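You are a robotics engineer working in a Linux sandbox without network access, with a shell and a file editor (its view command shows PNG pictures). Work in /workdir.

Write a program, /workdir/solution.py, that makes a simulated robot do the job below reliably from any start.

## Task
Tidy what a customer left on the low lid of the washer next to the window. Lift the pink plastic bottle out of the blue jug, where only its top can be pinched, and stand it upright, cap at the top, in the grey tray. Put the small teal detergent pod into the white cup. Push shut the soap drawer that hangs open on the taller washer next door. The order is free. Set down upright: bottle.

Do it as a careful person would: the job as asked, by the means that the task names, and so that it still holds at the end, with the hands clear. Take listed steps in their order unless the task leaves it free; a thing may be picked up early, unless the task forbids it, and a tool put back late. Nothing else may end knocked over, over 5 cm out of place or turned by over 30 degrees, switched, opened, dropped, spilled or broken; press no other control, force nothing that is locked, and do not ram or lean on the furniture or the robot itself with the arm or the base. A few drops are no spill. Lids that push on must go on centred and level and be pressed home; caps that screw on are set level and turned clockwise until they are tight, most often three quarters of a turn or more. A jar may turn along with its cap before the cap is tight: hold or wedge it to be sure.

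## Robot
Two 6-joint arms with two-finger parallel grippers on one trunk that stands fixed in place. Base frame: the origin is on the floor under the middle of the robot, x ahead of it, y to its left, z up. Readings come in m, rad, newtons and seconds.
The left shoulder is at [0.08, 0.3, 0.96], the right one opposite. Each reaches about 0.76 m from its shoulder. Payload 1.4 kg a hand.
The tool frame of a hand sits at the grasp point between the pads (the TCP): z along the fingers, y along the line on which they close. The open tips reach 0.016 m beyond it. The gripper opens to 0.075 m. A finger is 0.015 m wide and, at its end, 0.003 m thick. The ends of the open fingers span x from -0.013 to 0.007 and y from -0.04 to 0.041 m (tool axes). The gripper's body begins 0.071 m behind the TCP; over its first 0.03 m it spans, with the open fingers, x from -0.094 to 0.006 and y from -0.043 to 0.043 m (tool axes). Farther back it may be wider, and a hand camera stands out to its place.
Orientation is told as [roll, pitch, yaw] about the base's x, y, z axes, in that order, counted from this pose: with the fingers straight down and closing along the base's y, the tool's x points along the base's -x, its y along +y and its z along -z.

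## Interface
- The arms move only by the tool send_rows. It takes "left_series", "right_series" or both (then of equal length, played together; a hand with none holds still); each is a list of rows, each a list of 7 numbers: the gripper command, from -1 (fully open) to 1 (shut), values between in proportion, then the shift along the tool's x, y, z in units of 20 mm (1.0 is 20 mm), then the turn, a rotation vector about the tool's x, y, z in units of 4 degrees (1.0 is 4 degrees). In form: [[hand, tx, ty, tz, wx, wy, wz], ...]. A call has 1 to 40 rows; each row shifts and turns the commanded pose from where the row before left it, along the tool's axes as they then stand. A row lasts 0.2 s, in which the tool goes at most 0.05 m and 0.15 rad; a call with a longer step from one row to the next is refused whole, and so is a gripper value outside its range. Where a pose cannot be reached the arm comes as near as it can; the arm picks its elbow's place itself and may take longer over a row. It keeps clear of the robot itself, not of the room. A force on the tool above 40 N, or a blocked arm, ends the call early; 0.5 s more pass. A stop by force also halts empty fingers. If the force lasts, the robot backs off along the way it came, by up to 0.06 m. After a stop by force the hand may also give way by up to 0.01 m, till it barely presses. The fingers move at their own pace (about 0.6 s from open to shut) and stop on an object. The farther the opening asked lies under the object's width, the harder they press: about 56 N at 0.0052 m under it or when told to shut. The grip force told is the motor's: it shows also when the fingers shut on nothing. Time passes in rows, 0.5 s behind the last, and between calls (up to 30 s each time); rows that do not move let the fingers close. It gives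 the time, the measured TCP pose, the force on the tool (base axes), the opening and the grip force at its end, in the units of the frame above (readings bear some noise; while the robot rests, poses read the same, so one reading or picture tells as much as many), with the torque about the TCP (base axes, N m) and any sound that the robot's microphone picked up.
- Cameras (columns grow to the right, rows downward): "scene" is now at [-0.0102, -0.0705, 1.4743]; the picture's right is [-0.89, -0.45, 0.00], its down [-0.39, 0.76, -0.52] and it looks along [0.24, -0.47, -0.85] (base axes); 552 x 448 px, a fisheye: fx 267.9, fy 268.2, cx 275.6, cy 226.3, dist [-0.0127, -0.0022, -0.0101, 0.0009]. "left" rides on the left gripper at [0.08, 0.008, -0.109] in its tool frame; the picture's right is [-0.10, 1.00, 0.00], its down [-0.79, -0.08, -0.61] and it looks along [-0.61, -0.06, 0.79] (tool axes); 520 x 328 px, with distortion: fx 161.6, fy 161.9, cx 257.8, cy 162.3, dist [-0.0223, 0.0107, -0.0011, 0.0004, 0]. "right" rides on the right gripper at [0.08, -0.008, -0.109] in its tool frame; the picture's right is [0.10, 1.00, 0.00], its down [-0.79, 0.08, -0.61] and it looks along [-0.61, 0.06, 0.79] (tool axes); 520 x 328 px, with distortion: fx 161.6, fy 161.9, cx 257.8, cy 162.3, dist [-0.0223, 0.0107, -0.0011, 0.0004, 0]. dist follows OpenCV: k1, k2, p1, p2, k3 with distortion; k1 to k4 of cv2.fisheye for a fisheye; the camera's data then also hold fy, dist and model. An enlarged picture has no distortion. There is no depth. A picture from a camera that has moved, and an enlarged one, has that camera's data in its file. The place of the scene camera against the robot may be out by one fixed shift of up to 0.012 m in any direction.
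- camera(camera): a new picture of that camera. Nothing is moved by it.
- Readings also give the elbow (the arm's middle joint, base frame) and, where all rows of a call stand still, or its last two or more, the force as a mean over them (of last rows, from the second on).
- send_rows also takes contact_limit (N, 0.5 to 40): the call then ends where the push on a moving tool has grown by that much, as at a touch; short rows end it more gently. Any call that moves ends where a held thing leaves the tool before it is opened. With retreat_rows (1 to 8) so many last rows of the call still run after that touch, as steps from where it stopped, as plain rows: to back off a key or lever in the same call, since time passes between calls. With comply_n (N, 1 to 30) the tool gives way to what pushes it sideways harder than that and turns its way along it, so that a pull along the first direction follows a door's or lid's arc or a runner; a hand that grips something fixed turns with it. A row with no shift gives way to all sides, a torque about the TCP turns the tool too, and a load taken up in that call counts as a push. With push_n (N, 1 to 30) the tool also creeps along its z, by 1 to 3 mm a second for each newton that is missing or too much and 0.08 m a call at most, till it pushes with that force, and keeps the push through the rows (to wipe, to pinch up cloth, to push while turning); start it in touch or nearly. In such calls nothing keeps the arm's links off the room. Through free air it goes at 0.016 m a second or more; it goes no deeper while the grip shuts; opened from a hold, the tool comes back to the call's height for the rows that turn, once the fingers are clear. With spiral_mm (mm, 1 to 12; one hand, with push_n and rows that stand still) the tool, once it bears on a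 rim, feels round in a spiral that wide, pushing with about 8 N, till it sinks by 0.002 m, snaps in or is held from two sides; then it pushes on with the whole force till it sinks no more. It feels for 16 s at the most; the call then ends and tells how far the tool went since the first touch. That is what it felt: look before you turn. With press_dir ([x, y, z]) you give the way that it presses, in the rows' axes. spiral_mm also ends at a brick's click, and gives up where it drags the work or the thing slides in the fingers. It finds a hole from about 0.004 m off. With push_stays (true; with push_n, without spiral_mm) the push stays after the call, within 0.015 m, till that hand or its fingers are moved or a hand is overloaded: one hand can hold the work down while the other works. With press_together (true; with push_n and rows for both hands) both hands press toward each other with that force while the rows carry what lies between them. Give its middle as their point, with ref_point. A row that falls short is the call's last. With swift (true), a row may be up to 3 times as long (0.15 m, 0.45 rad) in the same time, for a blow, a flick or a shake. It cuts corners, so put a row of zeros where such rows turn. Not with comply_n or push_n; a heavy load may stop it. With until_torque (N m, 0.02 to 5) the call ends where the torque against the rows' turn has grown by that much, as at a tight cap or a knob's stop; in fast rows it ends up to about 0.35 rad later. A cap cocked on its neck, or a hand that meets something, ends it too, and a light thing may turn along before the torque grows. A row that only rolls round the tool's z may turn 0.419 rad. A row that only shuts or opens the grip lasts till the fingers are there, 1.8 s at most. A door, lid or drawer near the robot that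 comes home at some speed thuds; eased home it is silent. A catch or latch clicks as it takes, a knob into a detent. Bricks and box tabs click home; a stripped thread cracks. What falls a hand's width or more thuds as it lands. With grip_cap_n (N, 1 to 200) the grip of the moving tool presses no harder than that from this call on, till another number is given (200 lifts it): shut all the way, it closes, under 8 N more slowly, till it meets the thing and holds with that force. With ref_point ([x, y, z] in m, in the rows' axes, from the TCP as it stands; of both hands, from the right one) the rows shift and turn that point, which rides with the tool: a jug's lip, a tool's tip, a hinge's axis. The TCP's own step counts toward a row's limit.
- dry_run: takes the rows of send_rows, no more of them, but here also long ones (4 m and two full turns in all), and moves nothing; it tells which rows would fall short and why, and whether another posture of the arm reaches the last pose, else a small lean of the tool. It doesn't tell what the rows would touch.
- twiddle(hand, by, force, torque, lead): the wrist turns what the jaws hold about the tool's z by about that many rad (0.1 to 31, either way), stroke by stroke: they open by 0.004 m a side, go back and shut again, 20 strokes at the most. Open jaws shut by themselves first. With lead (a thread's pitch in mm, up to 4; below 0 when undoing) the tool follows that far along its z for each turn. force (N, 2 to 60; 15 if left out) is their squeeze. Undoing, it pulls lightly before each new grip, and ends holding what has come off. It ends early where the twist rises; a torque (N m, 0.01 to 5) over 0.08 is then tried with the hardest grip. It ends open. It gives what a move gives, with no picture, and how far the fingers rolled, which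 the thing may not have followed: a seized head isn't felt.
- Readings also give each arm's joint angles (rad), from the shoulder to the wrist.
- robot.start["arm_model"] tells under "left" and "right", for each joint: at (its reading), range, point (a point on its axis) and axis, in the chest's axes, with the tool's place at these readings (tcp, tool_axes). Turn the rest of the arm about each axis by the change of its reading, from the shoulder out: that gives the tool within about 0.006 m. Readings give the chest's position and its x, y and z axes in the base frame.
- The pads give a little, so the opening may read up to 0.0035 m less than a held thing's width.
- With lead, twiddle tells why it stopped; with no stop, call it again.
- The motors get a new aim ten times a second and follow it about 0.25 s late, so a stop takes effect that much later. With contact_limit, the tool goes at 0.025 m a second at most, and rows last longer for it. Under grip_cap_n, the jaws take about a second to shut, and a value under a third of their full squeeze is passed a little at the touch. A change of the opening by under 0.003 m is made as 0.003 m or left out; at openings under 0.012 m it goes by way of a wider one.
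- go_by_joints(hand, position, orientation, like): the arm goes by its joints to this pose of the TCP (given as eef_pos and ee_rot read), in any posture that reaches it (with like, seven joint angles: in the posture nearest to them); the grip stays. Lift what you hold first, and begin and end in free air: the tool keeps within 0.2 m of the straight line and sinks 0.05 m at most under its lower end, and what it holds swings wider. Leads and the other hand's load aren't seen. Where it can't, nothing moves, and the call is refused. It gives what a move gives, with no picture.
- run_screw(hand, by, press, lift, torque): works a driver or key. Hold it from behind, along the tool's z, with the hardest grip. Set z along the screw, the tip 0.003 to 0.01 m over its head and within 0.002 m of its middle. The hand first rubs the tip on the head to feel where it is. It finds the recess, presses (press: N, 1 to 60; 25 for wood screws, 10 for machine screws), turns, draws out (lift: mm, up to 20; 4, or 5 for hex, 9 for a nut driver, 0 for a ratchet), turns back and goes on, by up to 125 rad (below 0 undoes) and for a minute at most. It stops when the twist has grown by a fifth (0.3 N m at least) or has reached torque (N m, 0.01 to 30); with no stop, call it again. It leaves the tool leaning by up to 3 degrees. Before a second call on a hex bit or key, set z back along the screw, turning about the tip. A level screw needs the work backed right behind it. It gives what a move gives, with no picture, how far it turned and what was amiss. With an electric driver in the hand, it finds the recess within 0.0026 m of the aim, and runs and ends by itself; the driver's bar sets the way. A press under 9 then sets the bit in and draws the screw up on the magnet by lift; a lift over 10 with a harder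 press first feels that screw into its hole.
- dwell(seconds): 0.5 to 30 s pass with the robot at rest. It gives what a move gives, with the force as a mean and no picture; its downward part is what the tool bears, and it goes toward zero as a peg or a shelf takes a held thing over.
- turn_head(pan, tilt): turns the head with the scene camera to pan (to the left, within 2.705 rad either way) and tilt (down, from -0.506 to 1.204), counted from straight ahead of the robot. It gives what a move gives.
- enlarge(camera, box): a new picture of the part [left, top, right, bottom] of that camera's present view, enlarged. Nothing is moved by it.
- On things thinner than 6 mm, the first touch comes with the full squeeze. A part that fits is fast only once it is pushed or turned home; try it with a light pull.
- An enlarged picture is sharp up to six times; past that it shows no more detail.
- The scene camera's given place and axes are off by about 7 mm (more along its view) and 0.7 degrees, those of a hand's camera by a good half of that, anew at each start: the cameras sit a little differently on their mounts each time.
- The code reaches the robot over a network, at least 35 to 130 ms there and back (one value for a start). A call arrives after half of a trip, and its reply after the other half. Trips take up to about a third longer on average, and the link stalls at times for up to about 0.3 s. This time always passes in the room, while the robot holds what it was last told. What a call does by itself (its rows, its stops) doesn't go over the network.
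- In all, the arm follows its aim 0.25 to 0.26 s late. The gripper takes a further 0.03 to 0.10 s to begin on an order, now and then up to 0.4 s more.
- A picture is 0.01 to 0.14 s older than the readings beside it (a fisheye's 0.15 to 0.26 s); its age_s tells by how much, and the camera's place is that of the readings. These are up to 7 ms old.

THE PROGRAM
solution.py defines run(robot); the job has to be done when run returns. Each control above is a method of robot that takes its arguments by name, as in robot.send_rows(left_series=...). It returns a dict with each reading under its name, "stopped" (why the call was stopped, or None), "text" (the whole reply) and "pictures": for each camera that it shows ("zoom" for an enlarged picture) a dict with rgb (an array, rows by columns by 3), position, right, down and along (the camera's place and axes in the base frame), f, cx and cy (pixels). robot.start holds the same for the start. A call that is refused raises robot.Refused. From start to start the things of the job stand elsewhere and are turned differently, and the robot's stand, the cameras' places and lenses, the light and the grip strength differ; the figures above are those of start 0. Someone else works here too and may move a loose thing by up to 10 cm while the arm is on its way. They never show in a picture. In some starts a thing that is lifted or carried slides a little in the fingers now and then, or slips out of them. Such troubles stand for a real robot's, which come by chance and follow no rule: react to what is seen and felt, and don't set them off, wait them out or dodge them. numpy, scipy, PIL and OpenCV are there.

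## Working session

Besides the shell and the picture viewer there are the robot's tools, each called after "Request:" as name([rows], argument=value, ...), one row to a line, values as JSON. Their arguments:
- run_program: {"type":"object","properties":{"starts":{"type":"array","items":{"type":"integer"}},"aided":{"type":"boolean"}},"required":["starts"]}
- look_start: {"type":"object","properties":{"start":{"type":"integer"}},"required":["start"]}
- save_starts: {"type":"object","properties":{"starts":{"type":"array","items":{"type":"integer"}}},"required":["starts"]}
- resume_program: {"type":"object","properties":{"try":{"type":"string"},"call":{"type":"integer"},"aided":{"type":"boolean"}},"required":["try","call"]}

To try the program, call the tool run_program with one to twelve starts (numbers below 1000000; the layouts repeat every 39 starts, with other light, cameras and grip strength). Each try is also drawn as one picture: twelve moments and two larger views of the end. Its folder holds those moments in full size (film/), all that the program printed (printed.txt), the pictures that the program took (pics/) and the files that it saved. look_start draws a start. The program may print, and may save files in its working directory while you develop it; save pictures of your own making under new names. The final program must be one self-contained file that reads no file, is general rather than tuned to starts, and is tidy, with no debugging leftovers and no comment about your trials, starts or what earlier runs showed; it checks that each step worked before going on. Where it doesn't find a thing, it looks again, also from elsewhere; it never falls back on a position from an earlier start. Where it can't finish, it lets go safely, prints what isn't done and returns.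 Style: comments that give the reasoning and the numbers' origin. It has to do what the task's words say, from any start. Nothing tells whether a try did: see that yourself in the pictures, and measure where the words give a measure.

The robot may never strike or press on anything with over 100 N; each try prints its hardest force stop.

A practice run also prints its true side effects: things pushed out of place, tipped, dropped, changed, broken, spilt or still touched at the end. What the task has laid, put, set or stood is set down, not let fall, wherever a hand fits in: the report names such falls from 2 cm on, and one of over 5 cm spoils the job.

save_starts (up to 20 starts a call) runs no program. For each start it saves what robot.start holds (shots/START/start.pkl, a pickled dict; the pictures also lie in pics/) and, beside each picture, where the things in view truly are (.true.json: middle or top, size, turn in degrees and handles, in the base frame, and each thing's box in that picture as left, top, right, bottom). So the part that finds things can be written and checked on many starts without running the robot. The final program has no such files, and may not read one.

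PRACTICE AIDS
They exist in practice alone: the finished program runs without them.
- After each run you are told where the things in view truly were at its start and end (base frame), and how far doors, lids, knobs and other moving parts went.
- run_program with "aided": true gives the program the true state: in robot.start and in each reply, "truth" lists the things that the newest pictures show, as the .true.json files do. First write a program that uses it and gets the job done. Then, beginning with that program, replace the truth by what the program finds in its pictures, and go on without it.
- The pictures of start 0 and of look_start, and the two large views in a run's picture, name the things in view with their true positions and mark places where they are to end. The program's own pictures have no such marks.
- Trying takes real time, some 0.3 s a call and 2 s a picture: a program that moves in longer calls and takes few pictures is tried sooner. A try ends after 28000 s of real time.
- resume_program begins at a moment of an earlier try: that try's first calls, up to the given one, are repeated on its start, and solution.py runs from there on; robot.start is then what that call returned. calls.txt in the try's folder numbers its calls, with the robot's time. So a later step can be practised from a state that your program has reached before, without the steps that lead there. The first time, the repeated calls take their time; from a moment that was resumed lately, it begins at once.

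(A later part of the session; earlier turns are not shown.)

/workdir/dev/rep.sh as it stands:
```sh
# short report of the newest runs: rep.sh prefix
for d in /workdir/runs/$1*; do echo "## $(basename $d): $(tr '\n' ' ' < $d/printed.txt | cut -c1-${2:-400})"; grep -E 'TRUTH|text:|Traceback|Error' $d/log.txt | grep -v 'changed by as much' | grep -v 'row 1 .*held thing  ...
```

Request:
run_program(starts=[83,84,87,88,91,93,95,97,98,100,101,102], aided=true)

```text
start 83: the program ran to its end; ended at 348 s after 209 calls; force stops 0; side effects: none; picture: runs/018_start83/film.png
truly, at the start (base frame, m): opened softener bottle middle [0.72, -0.093, 1.008], turned -90.0 degrees; counter catch tray middle [0.698, 0.069, 0.935], turned -100.0 degrees; detergent pod middle [0.627, -0.078, 0.914], turned -161.0 degrees; dosing cup middle [0.672, -0.281, 0.948], turned 112.0 degrees; washer 3 soap drawer middle [0.509, 0.245, 0.794], slid to 0.1 (shut 0.0, open 0.15); washer 3 start key middle [0.56, 0.422, 0.934], slid to -0.0 (shut 0.0, open 0.003); washer 4 soap drawer middle [0.609, -0.445, 0.794], slid to 0.0 (shut 0.0, open 0.15); washer 3 rinse key middle [0.559, 0.547, 0.927], slid to -0.0 (shut 0.0, open 0.003); washer 3 quick key middle [0.559, 0.581, 0.927], slid to -0.0 (shut 0.0, open 0.003); washer 4 door middle [0.56, -0.175, 0.572], turned to 0.0 degrees (shut 0.0, open 92.0); wringer drip jug middle [0.72, -0.093, 0.97], turned -90.0 degrees; washer 3 door middle [0.559, 0.515, 0.572], turned to 0.0 degrees (shut 0.0, open 112.0); lid middle [0.72, -0.093, 1.099], turned -90.0 degrees
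truly, at the end (base frame, m): opened softener bottle middle [0.668, 0.07, 1.008], turned -76.0 degrees; counter catch tray middle [0.698, 0.069, 0.935], turned -100.0 degrees; dosing cup middle [0.673, -0.275, 0.948], turned 110.0 degrees; washer 3 soap drawer middle [0.609, 0.245, 0.794], slid to -0.0 (shut 0.0, open 0.15); washer 3 rinse key middle [0.559, 0.547, 0.927], slid to -0.0 (shut 0.0, open 0.003); washer 3 start key middle [0.56, 0.422, 0.934], slid to -0.0 (shut 0.0, open 0.003); washer 3 cold key middle [0.564, 0.581, 0.959], slid to -0.0 (shut 0.0, open 0.003); washer 3 quick key middle [0.559, 0.581, 0.927], slid to -0.0 (shut 0.0, open 0.003); washer 3 stop key middle [0.56, 0.372, 0.934], slid to -0.0 (shut 0.0, open 0.003); washer 3 warm key middle [0.564, 0.615, 0.959], slid to -0.0 (shut 0.0, open 0.003); washer 3 gentle key middle [0.559, 0.615, 0.927], slid to -0.0 (shut 0.0, open 0.003); washer 3 hot key middle [0.564, 0.649, 0.959], slid to -0.0 (shut 0.0, open 0.003); washer 3 normal key middle [0.559, 0.649, 0.927], slid to -0.0 (shut 0.0, open 0.003); washer 4 soap drawer middle [0.609, -0.445, 0.794], slid to 0.0 (shut 0.0, open 0.15); washer 3 vault lock middle [0.593, 0.762, 0.93], turned to 0.0 degrees (shut 0.0, open 90.0)
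truly, parts that move: washer 3 soap drawer slides from 0 (shut) to 150 (open) mm: 100 at the start, -0 to 100 on the way, -0 at the end; washer 3 start key slides from 0 (shut) to 3 (open) mm: -0 at the start, -0 to -0 on the way, -0 at the end; washer 4 soap drawer slides from 0 (shut) to 150 (open) mm: 0 at the start, 0 to 0 on the way, 0 at the end; washer 3 rinse key slides from 0 (shut) to 3 (open) mm: -0 at the start, -0 to -0 on the way, -0 at the end; washer 3 quick key slides from 0 (shut) to 3 (open) mm: -0 at the start, -0 to -0 on the way, -0 at the end; washer 4 door turns from 0 (shut) to 92 (open) degrees: 0 at the start, 0 to 0 on the way, 0 at the end; washer 3 door turns from 0 (shut) to 112 (open) degrees: 0 at the start, 0 to 0 on the way, 0 at the end; washer 3 cold key slides from 0 (shut) to 3 (open) mm: -0 at the start, -0 to -0 on the way, -0 at the end
Looking again: the pod slipped out of the fingers.
All done.

start 84: the program ran to its end; ended at 274 s after 190 calls; force stops 0; side effects: none; picture: runs/018_start84/film.png
truly, at the start (base frame, m): opened softener bottle middle [0.667, -0.147, 1.008], turned -92.0 degrees; counter catch tray middle [0.66, 0.067, 0.935], turned -92.0 degrees; detergent pod middle [0.57, -0.099, 0.914], turned 3.0 degrees; dosing cup middle [0.638, -0.323, 0.948], turned 63.0 degrees; washer 3 soap drawer middle [0.507, 0.261, 0.794], slid to 0.1 (shut 0.0, open 0.15); washer 3 stop key middle [0.562, 0.387, 0.934], slid to -0.0 (shut 0.0, open 0.003); washer 3 start key middle [0.564, 0.437, 0.934], slid to -0.0 (shut 0.0, open 0.003); washer 4 soap drawer middle [0.583, -0.432, 0.794], slid to 0.0 (shut 0.0, open 0.15); washer 3 rinse key middle [0.567, 0.562, 0.927], slid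 to -0.0 (shut 0.0, open 0.003); wringer drip jug middle [0.667, -0.147, 0.97], turned -92.0 degrees; washer 3 quick key middle [0.568, 0.596, 0.927], slid to -0.0 (shut 0.0, open 0.003); washer 3 cold key middle [0.573, 0.596, 0.959], slid to -0.0 (shut 0.0, open 0.003); washer 4 door middle [0.543, -0.16, 0.572], turned to 0.0 degrees (shut 0.0, open 92.0); washer 3 gentle key middle [0.569, 0.63, 0.927], slid to -0.0 (shut 0.0, open 0.003); lid middle [0.667, -0.147, 1.099], turned -92.0 degrees; washer 3 warm key middle [0.574, 0.63, 0.959], slid to -0.0 (shut 0.0, open 0.003)
truly, at the end (base frame, m): opened softener bottle middle [0.639, 0.066, 1.008], turned -73.0 degrees; counter catch tray middle [0.66, 0.067, 0.935], turned -92.0 degrees; detergent pod middle [0.643, -0.324, 0.931]; dosing cup middle [0.638, -0.322, 0.948], turned 63.0 degrees; washer 3 soap drawer middle [0.607, 0.258, 0.794], slid to 0.0 (shut 0.0, open 0.15); washer 3 start key middle [0.564, 0.437, 0.934], slid to -0.0 (shut 0.0, open 0.003); washer 3 rinse key middle [0.567, 0.562, 0.927], slid to -0.0 (shut 0.0, open 0.003); washer 3 stop key middle [0.562, 0.387, 0.934], slid to -0.0 (shut 0.0, open 0.003); washer 3 cold key middle [0.573, 0.596, 0.959], slid to -0.0 (shut 0.0, open 0.003); washer 3 quick key middle [0.568, 0.596, 0.927], slid to -0.0 (shut 0.0, open 0.003); washer 4 soap drawer middle [0.583, -0.432, 0.794], slid to 0.0 (shut 0.0, open 0.15); washer 3 warm key middle [0.574, 0.63, 0.959], slid to -0.0 (shut 0.0, open 0.003); washer 3 gentle key middle [0.569, 0.63, 0.927], slid to -0.0 (shut 0.0, open 0.003); washer 3 hot key middle [0.576, 0.664, 0.959], slid to -0.0 (shut 0.0, open 0.003); washer 3 normal key middle [0.57, 0.664, 0.927], slid to -0.0 (shut 0.0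, open 0.003); wringer drip jug middle [0.665, -0.149, 0.97], turned -91.0 degrees
truly, parts that move: washer 3 soap drawer slides from 0 (shut) to 150 (open) mm: 100 at the start, 0 to 100 on the way, 0 at the end; washer 3 stop key slides from 0 (shut) to 3 (open) mm: -0 at the start, -0 to -0 on the way, -0 at the end; washer 3 start key slides from 0 (shut) to 3 (open) mm: -0 at the start, -0 to -0 on the way, -0 at the end; washer 4 soap drawer slides from 0 (shut) to 150 (open) mm: 0 at the start, 0 to 0 on the way, 0 at the end; washer 3 rinse key slides from 0 (shut) to 3 (open) mm: -0 at the start, -0 to -0 on the way, -0 at the end; washer 3 quick key slides from 0 (shut) to 3 (open) mm: -0 at the start, -0 to -0 on the way, -0 at the end; washer 3 cold key slides from 0 (shut) to 3 (open) mm: -0 at the start, -0 to -0 on the way, -0 at the end; washer 4 door turns from 0 (shut) to 92 (open) degrees: 0 at the start, 0 to 0 on the way, 0 at the end
Looking again: not found: pod.
All done.

start 87: the program ran to its end; ended at 208 s after 142 calls; force stops 0; side effects: none; picture: runs/018_start87/film.png
truly, at the start (base frame, m): opened softener bottle middle [0.706, -0.13, 1.008], turned -92.0 degrees; counter catch tray middle [0.675, 0.064, 0.935], turned -114.0 degrees; detergent pod middle [0.611, -0.241, 0.914], turned -65.0 degrees; dosing cup middle [0.754, -0.371, 0.948], turned 172.0 degrees; washer 3 soap drawer middle [0.546, 0.247, 0.794], slid to 0.1 (shut 0.0, open 0.15); washer 3 start key middle [0.603, 0.423, 0.934], slid to -0.0 (shut 0.0, open 0.003); washer 4 soap drawer middle [0.62, -0.446, 0.794], slid to 0.0 (shut 0.0, open 0.15); washer 3 rinse key middle [0.607, 0.548, 0.927], slid to -0.0 (shut 0.0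, open 0.003); washer 3 quick key middle [0.608, 0.582, 0.927], slid to -0.0 (shut 0.0, open 0.003); wringer drip jug middle [0.706, -0.13, 0.97], turned -92.0 degrees; washer 3 gentle key middle [0.609, 0.616, 0.927], slid to -0.0 (shut 0.0, open 0.003); washer 4 door middle [0.581, -0.174, 0.572], turned to 0.0 degrees (shut 0.0, open 92.0); washer 3 normal key middle [0.611, 0.65, 0.927], slid to -0.0 (shut 0.0, open 0.003); lid middle [0.706, -0.13, 1.099], turned -92.0 degrees; washer 3 door middle [0.606, 0.516, 0.572], turned to 0.0 degrees (shut 0.0, open 112.0)
truly, at the end (base frame, m): opened softener bottle middle [0.671, 0.067, 1.008], turned -75.0 degrees; counter catch tray middle [0.675, 0.064, 0.935], turned -114.0 degrees; detergent pod middle [0.761, -0.372, 0.932]; dosing cup middle [0.754, -0.371, 0.948], turned 172.0 degrees; washer 3 soap drawer middle [0.646, 0.244, 0.794], slid to -0.0 (shut 0.0, open 0.15); washer 3 start key middle [0.603, 0.423, 0.934], slid to -0.0 (shut 0.0, open 0.003); washer 3 rinse key middle [0.607, 0.548, 0.927], slid to -0.0 (shut 0.0, open 0.003); washer 3 cold key middle [0.613, 0.582, 0.959], slid to -0.0 (shut 0.0, open 0.003); washer 3 quick key middle [0.608, 0.582, 0.927], slid to -0.0 (shut 0.0, open 0.003); washer 3 stop key middle [0.602, 0.373, 0.934], slid to -0.0 (shut 0.0, open 0.003); washer 3 warm key middle [0.614, 0.616, 0.959], slid to -0.0 (shut 0.0, open 0.003); washer 3 gentle key middle [0.609, 0.616, 0.927], slid to -0.0 (shut 0.0, open 0.003); washer 4 soap drawer middle [0.62, -0.446, 0.794], slid to 0.0 (shut 0.0, open 0.15); washer 3 hot key middle [0.616, 0.65, 0.959], slid to -0.0 (shut 0.0, open 0.003); washer 3 normal key middle [0.611, 0.65, 0.927], slid to -0.0 (shut 0.0, open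 0.003)
truly, parts that move: washer 3 soap drawer slides from 0 (shut) to 150 (open) mm: 100 at the start, -0 to 100 on the way, -0 at the end; washer 3 start key slides from 0 (shut) to 3 (open) mm: -0 at the start, -0 to -0 on the way, -0 at the end; washer 4 soap drawer slides from 0 (shut) to 150 (open) mm: 0 at the start, 0 to 0 on the way, 0 at the end; washer 3 rinse key slides from 0 (shut) to 3 (open) mm: -0 at the start, -0 to -0 on the way, -0 at the end; washer 3 quick key slides from 0 (shut) to 3 (open) mm: -0 at the start, -0 to -0 on the way, -0 at the end; washer 3 gentle key slides from 0 (shut) to 3 (open) mm: -0 at the start, -0 to -0 on the way, -0 at the end; washer 4 door turns from 0 (shut) to 92 (open) degrees: 0 at the start, 0 to 0 on the way, 0 at the end; washer 3 normal key slides from 0 (shut) to 3 (open) mm: -0 at the start, -0 to -0 on the way, -0 at the end
All done.

start 88: the program ran to its end; ended at 225 s after 149 calls; force stops 0; side effects: none; picture: runs/018_start88/film.png
truly, at the start (base frame, m): opened softener bottle middle [0.67, -0.226, 1.008], turned -94.0 degrees; counter catch tray middle [0.727, -0.038, 0.935], turned 180.0 degrees; detergent pod middle [0.571, -0.294, 0.914], turned 122.0 degrees; dosing cup middle [0.694, -0.46, 0.948], turned -151.0 degrees; washer 3 soap drawer middle [0.523, 0.193, 0.794], slid to 0.1 (shut 0.0, open 0.15); washer 3 start key middle [0.585, 0.367, 0.934], slid to -0.0 (shut 0.0, open 0.003); washer 3 rinse key middle [0.592, 0.491, 0.927], slid to -0.0 (shut 0.0, open 0.003); washer 4 soap drawer middle [0.579, -0.502, 0.794], slid to 0.0 (shut 0.0, open 0.15); wringer drip jug middle [0.67, -0.226, 0.97], turned -94.0 degrees; washer 3 quick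 key middle [0.594, 0.525, 0.927], slid to -0.0 (shut 0.0, open 0.003); washer 3 cold key middle [0.599, 0.525, 0.959], slid to -0.0 (shut 0.0, open 0.003); washer 3 gentle key middle [0.596, 0.559, 0.927], slid to -0.0 (shut 0.0, open 0.003); washer 3 warm key middle [0.601, 0.559, 0.959], slid to -0.0 (shut 0.0, open 0.003); washer 4 door middle [0.547, -0.23, 0.572], turned to 0.0 degrees (shut 0.0, open 92.0); washer 3 normal key middle [0.598, 0.593, 0.927], slid to -0.0 (shut 0.0, open 0.003); lid middle [0.67, -0.226, 1.099], turned -94.0 degrees
truly, at the end (base frame, m): opened softener bottle middle [0.726, -0.063, 1.008], turned -81.0 degrees; counter catch tray middle [0.727, -0.038, 0.935], turned 180.0 degrees; detergent pod middle [0.702, -0.463, 0.93]; dosing cup middle [0.698, -0.462, 0.948], turned -151.0 degrees; washer 3 soap drawer middle [0.623, 0.186, 0.794], slid to -0.0 (shut 0.0, open 0.15); washer 3 start key middle [0.585, 0.367, 0.934], slid to -0.0 (shut 0.0, open 0.003); washer 3 rinse key middle [0.592, 0.491, 0.927], slid to -0.0 (shut 0.0, open 0.003); washer 3 stop key middle [0.582, 0.317, 0.934], slid to -0.0 (shut 0.0, open 0.003); washer 3 cold key middle [0.599, 0.525, 0.959], slid to -0.0 (shut 0.0, open 0.003); washer 3 quick key middle [0.594, 0.525, 0.927], slid to -0.0 (shut 0.0, open 0.003); washer 3 warm key middle [0.601, 0.559, 0.959], slid to -0.0 (shut 0.0, open 0.003); washer 3 gentle key middle [0.596, 0.559, 0.927], slid to -0.0 (shut 0.0, open 0.003); washer 3 hot key middle [0.603, 0.593, 0.959], slid to -0.0 (shut 0.0, open 0.003); washer 3 normal key middle [0.598, 0.593, 0.927], slid to -0.0 (shut 0.0, open 0.003); washer 4 soap drawer middle [0.579, -0.502, 0.794], slid to 0.0 (shut 0.0, open 0.15); washer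 3 vault lock middle [0.639, 0.704, 0.93], turned to 0.0 degrees (shut 0.0, open 90.0)
truly, parts that move: washer 3 soap drawer slides from 0 (shut) to 150 (open) mm: 100 at the start, -0 to 100 on the way, -0 at the end; washer 3 start key slides from 0 (shut) to 3 (open) mm: -0 at the start, -0 to -0 on the way, -0 at the end; washer 3 rinse key slides from 0 (shut) to 3 (open) mm: -0 at the start, -0 to -0 on the way, -0 at the end; washer 4 soap drawer slides from 0 (shut) to 150 (open) mm: 0 at the start, 0 to 0 on the way, 0 at the end; washer 3 quick key slides from 0 (shut) to 3 (open) mm: -0 at the start, -0 to -0 on the way, -0 at the end; washer 3 cold key slides from 0 (shut) to 3 (open) mm: -0 at the start, -0 to -0 on the way, -0 at the end; washer 3 gentle key slides from 0 (shut) to 3 (open) mm: -0 at the start, -0 to -0 on the way, -0 at the end; washer 3 warm key slides from 0 (shut) to 3 (open) mm: -0 at the start, -0 to -0 on the way, -0 at the end
All done.

start 91: the program ran to its end; ended at 210 s after 144 calls; force stops 0; side effects: none; picture: runs/018_start91/film.png
truly, at the start (base frame, m): opened softener bottle middle [0.687, -0.116, 1.008], turned -90.0 degrees; counter catch tray middle [0.704, 0.079, 0.935], turned -23.0 degrees; detergent pod middle [0.6, -0.189, 0.914], turned -23.0 degrees; dosing cup middle [0.693, -0.394, 0.948], turned 34.0 degrees; washer 3 soap drawer middle [0.513, 0.281, 0.794], slid to 0.1 (shut 0.0, open 0.15); washer 3 stop key middle [0.564, 0.409, 0.934], slid to -0.0 (shut 0.0, open 0.003); washer 3 start key middle [0.564, 0.459, 0.934], slid to -0.0 (shut 0.0, open 0.003); washer 4 soap drawer middle [0.614, -0.408, 0.794], slid to 0.0 (shut 0.0, open 0.15); washer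 3 rinse key middle [0.563, 0.584, 0.927], slid to -0.0 (shut 0.0, open 0.003); wringer drip jug middle [0.687, -0.116, 0.97], turned -90.0 degrees; washer 3 quick key middle [0.563, 0.618, 0.927], slid to -0.0 (shut 0.0, open 0.003); washer 4 door middle [0.564, -0.138, 0.572], turned to 0.0 degrees (shut 0.0, open 92.0); lid middle [0.687, -0.116, 1.099], turned -90.0 degrees; washer 3 door middle [0.564, 0.552, 0.572], turned to 0.0 degrees (shut 0.0, open 112.0)
truly, at the end (base frame, m): opened softener bottle middle [0.681, 0.056, 1.008], turned -76.0 degrees; counter catch tray middle [0.704, 0.079, 0.935], turned -23.0 degrees; detergent pod middle [0.69, -0.397, 0.931]; dosing cup middle [0.692, -0.396, 0.948], turned 32.0 degrees; washer 3 soap drawer middle [0.613, 0.282, 0.794], slid to -0.0 (shut 0.0, open 0.15); washer 3 start key middle [0.564, 0.459, 0.934], slid to -0.0 (shut 0.0, open 0.003); washer 3 stop key middle [0.564, 0.409, 0.934], slid to -0.0 (shut 0.0, open 0.003); washer 3 rinse key middle [0.563, 0.584, 0.927], slid to -0.0 (shut 0.0, open 0.003); washer 3 cold key middle [0.568, 0.618, 0.959], slid to -0.0 (shut 0.0, open 0.003); washer 3 quick key middle [0.563, 0.618, 0.927], slid to -0.0 (shut 0.0, open 0.003); washer 3 warm key middle [0.568, 0.652, 0.959], slid to -0.0 (shut 0.0, open 0.003); washer 3 gentle key middle [0.563, 0.652, 0.927], slid to -0.0 (shut 0.0, open 0.003); washer 3 hot key middle [0.568, 0.686, 0.959], slid to -0.0 (shut 0.0, open 0.003); washer 3 normal key middle [0.563, 0.686, 0.927], slid to -0.0 (shut 0.0, open 0.003); washer 4 soap drawer middle [0.614, -0.408, 0.794], slid to 0.0 (shut 0.0, open 0.15)
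truly, parts that move: washer 3 soap drawer slides from 0 (shut) to 150 (open) mm: 100 at the start, -0 to 100 on the way, -0 at the end; washer 3 stop key slides from 0 (shut) to 3 (open) mm: -0 at the start, -0 to -0 on the way, -0 at the end; washer 3 start key slides from 0 (shut) to 3 (open) mm: -0 at the start, -0 to -0 on the way, -0 at the end; washer 4 soap drawer slides from 0 (shut) to 150 (open) mm: 0 at the start, 0 to 0 on the way, 0 at the end; washer 3 rinse key slides from 0 (shut) to 3 (open) mm: -0 at the start, -0 to -0 on the way, -0 at the end; washer 3 quick key slides from 0 (shut) to 3 (open) mm: -0 at the start, -0 to -0 on the way, -0 at the end; washer 4 door turns from 0 (shut) to 92 (open) degrees: 0 at the start, 0 to 0 on the way, 0 at the end; washer 3 door turns from 0 (shut) to 112 (open) degrees: 0 at the start, 0 to 0 on the way, 0 at the end
All done.

start 93: the program ran to its end; ended at 341 s after 223 calls; force stops 0; side effects: none; picture: runs/018_start93/film.png
truly, at the start (base frame, m): opened softener bottle middle [0.664, -0.164, 1.008], turned -90.0 degrees; counter catch tray middle [0.633, 0.09, 0.935], turned 64.0 degrees; detergent pod middle [0.597, -0.273, 0.914], turned 151.0 degrees; dosing cup middle [0.66, -0.439, 0.948], turned -87.0 degrees; washer 3 soap drawer middle [0.489, 0.271, 0.794], slid to 0.1 (shut 0.0, open 0.15); washer 3 stop key middle [0.54, 0.399, 0.934], slid to -0.0 (shut 0.0, open 0.003); washer 3 start key middle [0.54, 0.449, 0.934], slid to -0.0 (shut 0.0, open 0.003); washer 4 soap drawer middle [0.592, -0.418, 0.794], slid to 0.0 (shut 0.0, open 0.15); wringer drip jug middle [0.664, -0.164, 0.97], turned -90.0 degrees; washer 3 rinse key middle [0.538,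 0.574, 0.927], slid to -0.0 (shut 0.0, open 0.003); lid middle [0.664, -0.164, 1.099], turned -90.0 degrees; washer 4 door middle [0.541, -0.148, 0.572], turned to 0.0 degrees (shut 0.0, open 92.0); washer 3 door middle [0.539, 0.542, 0.572], turned to 0.0 degrees (shut 0.0, open 112.0)
truly, at the end (base frame, m): opened softener bottle middle [0.628, 0.095, 1.008], turned -67.0 degrees; counter catch tray middle [0.633, 0.09, 0.935], turned 64.0 degrees; detergent pod middle [0.661, -0.439, 0.928]; dosing cup middle [0.661, -0.442, 0.948], turned -83.0 degrees; washer 3 soap drawer middle [0.589, 0.272, 0.794], slid to -0.0 (shut 0.0, open 0.15); washer 3 start key middle [0.54, 0.449, 0.934], slid to -0.0 (shut 0.0, open 0.003); washer 3 rinse key middle [0.538, 0.574, 0.927], slid to -0.0 (shut 0.0, open 0.003); washer 3 stop key middle [0.54, 0.399, 0.934], slid to -0.0 (shut 0.0, open 0.003); washer 3 cold key middle [0.543, 0.608, 0.959], slid to -0.0 (shut 0.0, open 0.003); washer 3 quick key middle [0.538, 0.608, 0.927], slid to -0.0 (shut 0.0, open 0.003); washer 3 warm key middle [0.543, 0.642, 0.959], slid to -0.0 (shut 0.0, open 0.003); washer 3 gentle key middle [0.538, 0.642, 0.927], slid to -0.0 (shut 0.0, open 0.003); washer 3 hot key middle [0.543, 0.676, 0.959], slid to -0.0 (shut 0.0, open 0.003); washer 3 normal key middle [0.538, 0.676, 0.927], slid to -0.0 (shut 0.0, open 0.003); washer 4 soap drawer middle [0.592, -0.418, 0.794], slid to 0.0 (shut 0.0, open 0.15); washer 3 vault lock middle [0.571, 0.789, 0.93], turned to 0.0 degrees (shut 0.0, open 90.0)
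truly, parts that move: washer 3 soap drawer slides from 0 (shut) to 150 (open) mm: 100 at the start, -0 to 100 on the way, -0 at the end; washer 3 stop key slides from 0 (shut) to 3 (open) mm: -0 at the start, -0 to -0 on the way, -0 at the end; washer 3 start key slides from 0 (shut) to 3 (open) mm: -0 at the start, -0 to -0 on the way, -0 at the end; washer 4 soap drawer slides from 0 (shut) to 150 (open) mm: 0 at the start, 0 to 0 on the way, 0 at the end; washer 3 rinse key slides from 0 (shut) to 3 (open) mm: -0 at the start, -0 to -0 on the way, -0 at the end; washer 4 door turns from 0 (shut) to 92 (open) degrees: 0 at the start, 0 to 0 on the way, 0 at the end; washer 3 door turns from 0 (shut) to 112 (open) degrees: 0 at the start, 0 to 0 on the way, 0 at the end; washer 3 cold key slides from 0 (shut) to 3 (open) mm: -0 at the start, -0 to -0 on the way, -0 at the end
Looking again: the pod slipped out of the fingers.
Looking again: not found: bottle.
All done.

start 95: the program ran to its end; ended at 223 s after 158 calls; force stops 0; side effects: none; picture: runs/018_start95/film.png
truly, at the start (base frame, m): opened softener bottle middle [0.717, -0.245, 1.008], turned -86.0 degrees; counter catch tray middle [0.702, -0.042, 0.935], turned -36.0 degrees; detergent pod middle [0.664, -0.338, 0.914], turned 22.0 degrees; dosing cup middle [0.676, -0.449, 0.948], turned -53.0 degrees; washer 3 soap drawer middle [0.507, 0.247, 0.794], slid to 0.1 (shut 0.0, open 0.15); washer 3 start key middle [0.545, 0.428, 0.934], slid to -0.0 (shut 0.0, open 0.003); washer 3 rinse key middle [0.534, 0.552, 0.927], slid to -0.0 (shut 0.0, open 0.003); washer 4 soap drawer middle [0.656, -0.434, 0.794], slid to 0.0 (shut 0.0, open 0.15); washer 3 quick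 key middle [0.532, 0.586, 0.927], slid to -0.0 (shut 0.0, open 0.003); wringer drip jug middle [0.717, -0.245, 0.97], turned -86.0 degrees; washer 4 door middle [0.588, -0.168, 0.572], turned to 0.0 degrees (shut 0.0, open 92.0); lid middle [0.717, -0.245, 1.099], turned -86.0 degrees; washer 3 door middle [0.538, 0.52, 0.572], turned to 0.0 degrees (shut 0.0, open 112.0)
truly, at the end (base frame, m): opened softener bottle middle [0.69, -0.053, 1.008], turned -69.0 degrees; counter catch tray middle [0.702, -0.042, 0.935], turned -36.0 degrees; dosing cup middle [0.678, -0.45, 0.948], turned -52.0 degrees; washer 3 soap drawer middle [0.606, 0.254, 0.794], slid to -0.0 (shut 0.0, open 0.15); washer 3 rinse key middle [0.534, 0.552, 0.927], slid to -0.0 (shut 0.0, open 0.003); washer 3 cold key middle [0.537, 0.587, 0.959], slid to -0.0 (shut 0.0, open 0.003); washer 3 quick key middle [0.532, 0.586, 0.927], slid to -0.0 (shut 0.0, open 0.003); washer 3 start key middle [0.545, 0.428, 0.934], slid to -0.0 (shut 0.0, open 0.003); washer 3 warm key middle [0.535, 0.621, 0.959], slid to -0.0 (shut 0.0, open 0.003); washer 3 gentle key middle [0.53, 0.62, 0.927], slid to -0.0 (shut 0.0, open 0.003); washer 3 hot key middle [0.532, 0.655, 0.959], slid to -0.0 (shut 0.0, open 0.003); washer 3 stop key middle [0.548, 0.378, 0.934], slid to -0.0 (shut 0.0, open 0.003); washer 3 normal key middle [0.527, 0.654, 0.927], slid to -0.0 (shut 0.0, open 0.003); washer 4 soap drawer middle [0.656, -0.434, 0.794], slid to 0.0 (shut 0.0, open 0.15); washer 3 vault lock middle [0.553, 0.769, 0.93], turned to 0.0 degrees (shut 0.0, open 90.0); wringer drip jug middle [0.713, -0.245, 0.97], turned -86.0 degrees
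truly, parts that move: washer 3 soap drawer slides from 0 (shut) to 150 (open) mm: 100 at the start, -0 to 100 on the way, -0 at the end; washer 3 start key slides from 0 (shut) to 3 (open) mm: -0 at the start, -0 to -0 on the way, -0 at the end; washer 3 rinse key slides from 0 (shut) to 3 (open) mm: -0 at the start, -0 to -0 on the way, -0 at the end; washer 4 soap drawer slides from 0 (shut) to 150 (open) mm: 0 at the start, 0 to 0 on the way, 0 at the end; washer 3 quick key slides from 0 (shut) to 3 (open) mm: -0 at the start, -0 to -0 on the way, -0 at the end; washer 4 door turns from 0 (shut) to 92 (open) degrees: 0 at the start, 0 to 0 on the way, 0 at the end; washer 3 door turns from 0 (shut) to 112 (open) degrees: 0 at the start, 0 to 0 on the way, 0 at the end; washer 3 cold key slides from 0 (shut) to 3 (open) mm: -0 at the start, -0 to -0 on the way, -0 at the end
Looking again: not found: tray.
All done.

start 97: the program ran to its end; ended at 210 s after 138 calls; force stops 0; side effects: none; picture: runs/018_start97/film.png
truly, at the start (base frame, m): opened softener bottle middle [0.686, -0.02, 1.008], turned -88.0 degrees; counter catch tray middle [0.655, 0.125, 0.935], turned -83.0 degrees; detergent pod middle [0.592, -0.018, 0.914], turned 124.0 degrees; dosing cup middle [0.678, -0.148, 0.948], turned 70.0 degrees; washer 3 soap drawer middle [0.501, 0.282, 0.794], slid to 0.1 (shut 0.0, open 0.15); washer 3 stop key middle [0.548, 0.411, 0.934], slid to -0.0 (shut 0.0, open 0.003); washer 3 start key middle [0.546, 0.461, 0.934], slid to -0.0 (shut 0.0, open 0.003); washer 4 soap drawer middle [0.625, -0.404, 0.794], slid to 0.0 (shut 0.0, open 0.15); washer 3 rinse key middle [0.54, 0.586, 0.927], slid to -0.0 (shut 0.0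, open 0.003); washer 4 door middle [0.567, -0.136, 0.572], turned to 0.0 degrees (shut 0.0, open 92.0); wringer drip jug middle [0.686, -0.02, 0.97], turned -88.0 degrees; washer 3 hot key middle [0.542, 0.688, 0.959], slid to -0.0 (shut 0.0, open 0.003); washer 3 door middle [0.542, 0.554, 0.572], turned to 0.0 degrees (shut 0.0, open 112.0)
truly, at the end (base frame, m): opened softener bottle middle [0.634, 0.117, 1.008], turned -76.0 degrees; counter catch tray middle [0.655, 0.125, 0.935], turned -83.0 degrees; detergent pod middle [0.671, -0.152, 0.93]; dosing cup middle [0.675, -0.151, 0.948], turned 69.0 degrees; washer 3 soap drawer middle [0.601, 0.285, 0.794], slid to -0.0 (shut 0.0, open 0.15); washer 3 start key middle [0.546, 0.461, 0.934], slid to -0.0 (shut 0.0, open 0.003); washer 3 rinse key middle [0.54, 0.586, 0.927], slid to -0.0 (shut 0.0, open 0.003); washer 3 stop key middle [0.548, 0.411, 0.934], slid to -0.0 (shut 0.0, open 0.003); washer 3 cold key middle [0.544, 0.62, 0.959], slid to -0.0 (shut 0.0, open 0.003); washer 3 quick key middle [0.539, 0.62, 0.927], slid to -0.0 (shut 0.0, open 0.003); washer 3 warm key middle [0.543, 0.654, 0.959], slid to -0.0 (shut 0.0, open 0.003); washer 3 gentle key middle [0.538, 0.654, 0.927], slid to -0.0 (shut 0.0, open 0.003); washer 3 hot key middle [0.542, 0.688, 0.959], slid to -0.0 (shut 0.0, open 0.003); washer 3 normal key middle [0.537, 0.688, 0.927], slid to -0.0 (shut 0.0, open 0.003); washer 4 soap drawer middle [0.625, -0.404, 0.794], slid to 0.0 (shut 0.0, open 0.15); washer 3 vault lock middle [0.567, 0.802, 0.93], turned to 0.0 degrees (shut 0.0, open 90.0)
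truly, parts that move: washer 3 soap drawer slides from 0 (shut) to 150 (open) mm: 100 at the start, -0 to 100 on the way, -0 at the end; washer 3 stop key slides from 0 (shut) to 3 (open) mm: -0 at the start, -0 to -0 on the way, -0 at the end; washer 3 start key slides from 0 (shut) to 3 (open) mm: -0 at the start, -0 to -0 on the way, -0 at the end; washer 4 soap drawer slides from 0 (shut) to 150 (open) mm: 0 at the start, 0 to 0 on the way, 0 at the end; washer 3 rinse key slides from 0 (shut) to 3 (open) mm: -0 at the start, -0 to -0 on the way, -0 at the end; washer 4 door turns from 0 (shut) to 92 (open) degrees: 0 at the start, 0 to 0 on the way, 0 at the end; washer 3 hot key slides from 0 (shut) to 3 (open) mm: -0 at the start, -0 to -0 on the way, -0 at the end; washer 3 door turns from 0 (shut) to 112 (open) degrees: 0 at the start, 0 to 0 on the way, 0 at the end
All done.

start 98: the program ran to its end; ended at 209 s after 146 calls; force stops 0; side effects: none; picture: runs/018_start98/film.png
truly, at the start (base frame, m): opened softener bottle middle [0.673, -0.044, 1.008], turned -85.0 degrees; counter catch tray middle [0.616, 0.114, 0.935], turned -72.0 degrees; detergent pod middle [0.572, -0.159, 0.914], turned 81.0 degrees; dosing cup middle [0.709, -0.172, 0.948], turned 167.0 degrees; washer 3 soap drawer middle [0.464, 0.321, 0.794], slid to 0.1 (shut 0.0, open 0.15); washer 3 stop key middle [0.503, 0.453, 0.934], slid to -0.0 (shut 0.0, open 0.003); washer 4 soap drawer middle [0.627, -0.357, 0.794], slid to 0.0 (shut 0.0, open 0.15); washer 3 start key middle [0.499, 0.503, 0.934], slid to -0.0 (shut 0.0, open 0.003); wringer drip jug middle [0.673, -0.044, 0.97], turned -85.0 degrees; washer 4 door middle [0.553, -0.092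, 0.572], turned to 0.0 degrees (shut 0.0, open 92.0); lid middle [0.673, -0.044, 1.099], turned -85.0 degrees
truly, at the end (base frame, m): opened softener bottle middle [0.613, 0.113, 1.008], turned -70.0 degrees; counter catch tray middle [0.616, 0.114, 0.935], turned -72.0 degrees; dosing cup middle [0.709, -0.171, 0.948], turned 172.0 degrees; washer 3 soap drawer middle [0.564, 0.33, 0.794], slid to 0.0 (shut 0.0, open 0.15); washer 3 start key middle [0.499, 0.503, 0.934], slid to -0.0 (shut 0.0, open 0.003); washer 3 rinse key middle [0.486, 0.627, 0.927], slid to -0.0 (shut 0.0, open 0.003); washer 3 stop key middle [0.503, 0.453, 0.934], slid to -0.0 (shut 0.0, open 0.003); washer 3 cold key middle [0.488, 0.661, 0.959], slid to -0.0 (shut 0.0, open 0.003); washer 3 quick key middle [0.483, 0.661, 0.927], slid to -0.0 (shut 0.0, open 0.003); washer 3 warm key middle [0.485, 0.695, 0.959], slid to -0.0 (shut 0.0, open 0.003); washer 3 gentle key middle [0.48, 0.695, 0.927], slid to -0.0 (shut 0.0, open 0.003); washer 3 hot key middle [0.482, 0.729, 0.959], slid to -0.0 (shut 0.0, open 0.003); washer 3 normal key middle [0.477, 0.729, 0.927], slid to -0.0 (shut 0.0, open 0.003); washer 4 soap drawer middle [0.627, -0.357, 0.794], slid to 0.0 (shut 0.0, open 0.15); washer 3 vault lock middle [0.5, 0.844, 0.93], turned to 0.0 degrees (shut 0.0, open 90.0)
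truly, parts that move: washer 3 soap drawer slides from 0 (shut) to 150 (open) mm: 100 at the start, 0 to 100 on the way, 0 at the end; washer 3 stop key slides from 0 (shut) to 3 (open) mm: -0 at the start, -0 to -0 on the way, -0 at the end; washer 4 soap drawer slides from 0 (shut) to 150 (open) mm: 0 at the start, 0 to 0 on the way, 0 at the end; washer 3 start key slides from 0 (shut) to 3 (open) mm: -0 at the start, -0 to -0 on the way, -0 at the end; washer 4 door turns from 0 (shut) to 92 (open) degrees: 0 at the start, 0 to 0 on the way, 0 at the end; washer 3 rinse key slides from 0 (shut) to 3 (open) mm: -0 at the start, -0 to -0 on the way, -0 at the end; washer 3 cold key slides from 0 (shut) to 3 (open) mm: -0 at the start, -0 to -0 on the way, -0 at the end; washer 3 quick key slides from 0 (shut) to 3 (open) mm: -0 at the start, -0 to -0 on the way, -0 at the end
All done.

start 100: the program ran to its end; ended at 201 s after 147 calls; force stops 0; side effects: none; picture: runs/018_start100/film.png
truly, at the start (base frame, m): opened softener bottle middle [0.756, -0.194, 1.008], turned -89.0 degrees; counter catch tray middle [0.739, -0.024, 0.935], turned -98.0 degrees; detergent pod middle [0.646, -0.346, 0.914], turned -66.0 degrees; dosing cup middle [0.776, -0.379, 0.948], turned -112.0 degrees; washer 3 soap drawer middle [0.576, 0.313, 0.794], slid to 0.1 (shut 0.0, open 0.15); washer 3 stop key middle [0.626, 0.441, 0.934], slid to -0.0 (shut 0.0, open 0.003); washer 3 start key middle [0.625, 0.491, 0.934], slid to -0.0 (shut 0.0, open 0.003); washer 4 soap drawer middle [0.685, -0.376, 0.794], slid to 0.0 (shut 0.0, open 0.15); wringer drip jug middle [0.756, -0.194, 0.97], turned -89.0 degrees; washer 3 rinse key middle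 [0.622, 0.616, 0.927], slid to -0.0 (shut 0.0, open 0.003); washer 3 quick key middle [0.622, 0.65, 0.927], slid to -0.0 (shut 0.0, open 0.003); washer 3 cold key middle [0.627, 0.65, 0.959], slid to -0.0 (shut 0.0, open 0.003); lid middle [0.756, -0.194, 1.099], turned -89.0 degrees; washer 4 door middle [0.632, -0.106, 0.572], turned to 0.0 degrees (shut 0.0, open 92.0); washer 3 gentle key middle [0.622, 0.684, 0.927], slid to -0.0 (shut 0.0, open 0.003)
truly, at the end (base frame, m): opened softener bottle middle [0.716, -0.022, 1.008], turned -75.0 degrees; counter catch tray middle [0.739, -0.024, 0.935], turned -98.0 degrees; dosing cup middle [0.777, -0.379, 0.948], turned -112.0 degrees; washer 3 soap drawer middle [0.676, 0.314, 0.794], slid to -0.0 (shut 0.0, open 0.15); washer 3 start key middle [0.625, 0.491, 0.934], slid to -0.0 (shut 0.0, open 0.003); washer 3 stop key middle [0.626, 0.441, 0.934], slid to -0.0 (shut 0.0, open 0.003); washer 3 rinse key middle [0.622, 0.616, 0.927], slid to -0.0 (shut 0.0, open 0.003); washer 3 cold key middle [0.627, 0.65, 0.959], slid to -0.0 (shut 0.0, open 0.003); washer 3 quick key middle [0.622, 0.65, 0.927], slid to -0.0 (shut 0.0, open 0.003); washer 4 soap drawer middle [0.685, -0.376, 0.794], slid to 0.0 (shut 0.0, open 0.15); washer 3 warm key middle [0.627, 0.684, 0.959], slid to -0.0 (shut 0.0, open 0.003); washer 3 gentle key middle [0.622, 0.684, 0.927], slid to -0.0 (shut 0.0, open 0.003); wringer drip jug middle [0.753, -0.194, 0.97], turned -90.0 degrees; washer 3 hot key middle [0.626, 0.718, 0.959], slid to -0.0 (shut 0.0, open 0.003); washer 3 normal key middle [0.621, 0.718, 0.927], slid to -0.0 (shut 0.0, open 0.003)
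truly, parts that move: washer 3 soap drawer slides from 0 (shut) to 150 (open) mm: 100 at the start, -0 to 100 on the way, -0 at the end; washer 3 stop key slides from 0 (shut) to 3 (open) mm: -0 at the start, -0 to -0 on the way, -0 at the end; washer 3 start key slides from 0 (shut) to 3 (open) mm: -0 at the start, -0 to -0 on the way, -0 at the end; washer 4 soap drawer slides from 0 (shut) to 150 (open) mm: 0 at the start, 0 to 0 on the way, 0 at the end; washer 3 rinse key slides from 0 (shut) to 3 (open) mm: -0 at the start, -0 to -0 on the way, -0 at the end; washer 3 quick key slides from 0 (shut) to 3 (open) mm: -0 at the start, -0 to -0 on the way, -0 at the end; washer 3 cold key slides from 0 (shut) to 3 (open) mm: -0 at the start, -0 to -0 on the way, -0 at the end; washer 4 door turns from 0 (shut) to 92 (open) degrees: 0 at the start, 0 to 0 on the way, 0 at the end
All done.

start 101: the program ran to its end; ended at 318 s after 215 calls; force stops 0; side effects: none; picture: runs/018_start101/film.png
truly, at the start (base frame, m): opened softener bottle middle [0.394, -0.648, 1.008], turned -128.0 degrees; counter catch tray middle [0.535, -0.446, 0.935], turned 102.0 degrees; detergent pod middle [0.304, -0.687, 0.914], turned 132.0 degrees; dosing cup middle [0.27, -0.757, 0.948], turned -143.0 degrees; washer 3 soap drawer middle [0.589, -0.121, 0.794], slid to 0.1 (shut 0.0, open 0.15); washer 4 soap drawer middle [0.239, -0.724, 0.794], slid to 0.0 (shut 0.0, open 0.15); wringer drip jug middle [0.394, -0.648, 0.97], turned -128.0 degrees; lid middle [0.394, -0.648, 1.099], turned -128.0 degrees; washer 4 door middle [0.368, -0.482, 0.572], turned to 0.0 degrees (shut 0.0, open 92.0)
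truly, at the end (base frame, m): opened softener bottle middle [0.552, -0.443, 1.008], turned -98.0 degrees; counter catch tray middle [0.535, -0.446, 0.935], turned 102.0 degrees; dosing cup middle [0.319, -0.772, 0.948], turned -142.0 degrees; washer 3 soap drawer middle [0.667, -0.183, 0.794], slid to 0.0 (shut 0.0, open 0.15); washer 4 soap drawer middle [0.239, -0.724, 0.794], slid to 0.0 (shut 0.0, open 0.15); wringer drip jug middle [0.392, -0.646, 0.97], turned -128.0 degrees
truly, parts that move: washer 3 soap drawer slides from 0 (shut) to 150 (open) mm: 100 at the start, -0 to 100 on the way, 0 at the end; washer 4 soap drawer slides from 0 (shut) to 150 (open) mm: 0 at the start, 0 to 0 on the way, 0 at the end; washer 4 door turns from 0 (shut) to 92 (open) degrees: 0 at the start, 0 to 0 on the way, 0 at the end; washer 4 vault lock turns from 0 (shut) to 90 (open) degrees: 0 at the start, 0 to 0 on the way, 0 at the end; washer 3 stop key slides from 0 (shut) to 3 (open) mm: -0 at the start, -0 to -0 on the way, -0 at the end; washer 3 start key slides from 0 (shut) to 3 (open) mm: -0 at the start, -0 to -0 on the way, -0 at the end; washer 3 rinse key slides from 0 (shut) to 3 (open) mm: -0 at the start, -0 to -0 on the way, -0 at the end; washer 3 door turns from 0 (shut) to 112 (open) degrees: 0 at the start, 0 to 0 on the way, 0 at the end
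Looking again: not found: tray.
Looking again: not found: cup.
All done.

start 102: the program ran to its end; ended at 203 s after 137 calls; force stops 0; side effects: none; picture: runs/018_start102/film.png
truly, at the start (base frame, m): opened softener bottle middle [0.469, -0.553, 1.008], turned -132.0 degrees; counter catch tray middle [0.573, -0.379, 0.935], turned 170.0 degrees; detergent pod middle [0.367, -0.541, 0.914], turned 50.0 degrees; dosing cup middle [0.322, -0.717, 0.948], turned -21.0 degrees; washer 3 soap drawer middle [0.607, -0.136, 0.794], slid to 0.1 (shut 0.0, open 0.15); washer 4 soap drawer middle [0.223, -0.718, 0.794], slid to 0.0 (shut 0.0, open 0.15); wringer drip jug middle [0.469, -0.552, 0.97], turned -132.0 degrees; washer 4 door middle [0.366, -0.483, 0.572], turned to 0.0 degrees (shut 0.0, open 92.0); lid middle [0.469, -0.553, 1.099], turned -132.0 degrees
truly, at the end (base frame, m): opened softener bottle middle [0.572, -0.392, 1.008], turned -111.0 degrees; counter catch tray middle [0.573, -0.379, 0.935], turned 170.0 degrees; detergent pod middle [0.317, -0.705, 0.929]; dosing cup middle [0.319, -0.707, 0.948], turned -21.0 degrees; washer 3 soap drawer middle [0.682, -0.203, 0.794], slid to 0.0 (shut 0.0, open 0.15); washer 4 soap drawer middle [0.223, -0.718, 0.794], slid to 0.0 (shut 0.0, open 0.15)
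truly, parts that move: washer 3 soap drawer slides from 0 (shut) to 150 (open) mm: 100 at the start, -0 to 100 on the way, 0 at the end; washer 4 soap drawer slides from 0 (shut) to 150 (open) mm: 0 at the start, 0 to 0 on the way, 0 at the end; washer 4 door turns from 0 (shut) to 92 (open) degrees: 0 at the start, 0 to 0 on the way, 0 at the end; washer 3 stop key slides from 0 (shut) to 3 (open) mm: -0 at the start, -0 to -0 on the way, -0 at the end; washer 3 start key slides from 0 (shut) to 3 (open) mm: -0 at the start, -0 to -0 on the way, -0 at the end; washer 3 rinse key slides from 0 (shut) to 3 (open) mm: -0 at the start, -0 to -0 on the way, -0 at the end; washer 3 quick key slides from 0 (shut) to 3 (open) mm: -0 at the start, -0 to -0 on the way, -0 at the end; washer 3 cold key slides from 0 (shut) to 3 (open) mm: -0 at the start, -0 to -0 on the way, -0 at the end
All done.
```

```bash
cd /workdir/dev; bash rep.sh 018 400 5
```

```text
## 018_start100: All done. 
109 152.4 TRUTH jug [-4. 0. 0.] 0
## 018_start101: Looking again: not found: tray. Looking again: not found: cup. All done. 
 73 112.8 TRUTH bottle [-6. 7. 1.] 3
 73 112.8 TRUTH jug [-9. 9. 0.] 0
 75 114.7 TRUTH jug [ 4. -4. 0.] 0
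189 282.4 TRUTH cup [ 54. -23. 0.] 0
209 301.2 TRUTH cup [-5. 8. 0.] 0
## 018_start102: All done. 
 83 128.6 TRUTH cup [-3. 10. 0.] 0
105 161.2 TRUTH jug [-6. 4. 0.] 0
106 162.2 TRUTH jug [-4. 2. 0.] 0
## 018_start83: Looking again: the pod slipped out of the fingers. All done. 
201 325.5 TRUTH cup [1. 6. 0.] 0
## 018_start84: Looking again: not found: pod. All done. 
 41 76.5 TRUTH pod [85. 36. 0.] 0
 58 100.8 TRUTH jug [-4. -1. 0.] 0
121 179.7 TRUTH pod [-19. -4. 0.] None
122 181.0 TRUTH pod [-15. -1. 0.] None
123 182.4 TRUTH pod [-16. -2. 0.] None
## 018_start87: All done. 
## 018_start88: All done. 
 87 134.6 TRUTH cup [ 4. -2. 0.] 0
## 018_start91: All done. 
## 018_start93: Looking again: the pod slipped out of the fingers. Looking again: not found: bottle. All done. 
## 018_start95: Looking again: not found: tray. All done. 
106 159.0 TRUTH pod [ 61. -16. 0.] 0
## 018_start97: All done. 
 68 114.2 TRUTH cup [-3. -3. 0.] 0
## 018_start98: All done. 
 43 78.5 TRUTH pod [ 24. -51. 0.] 0
```

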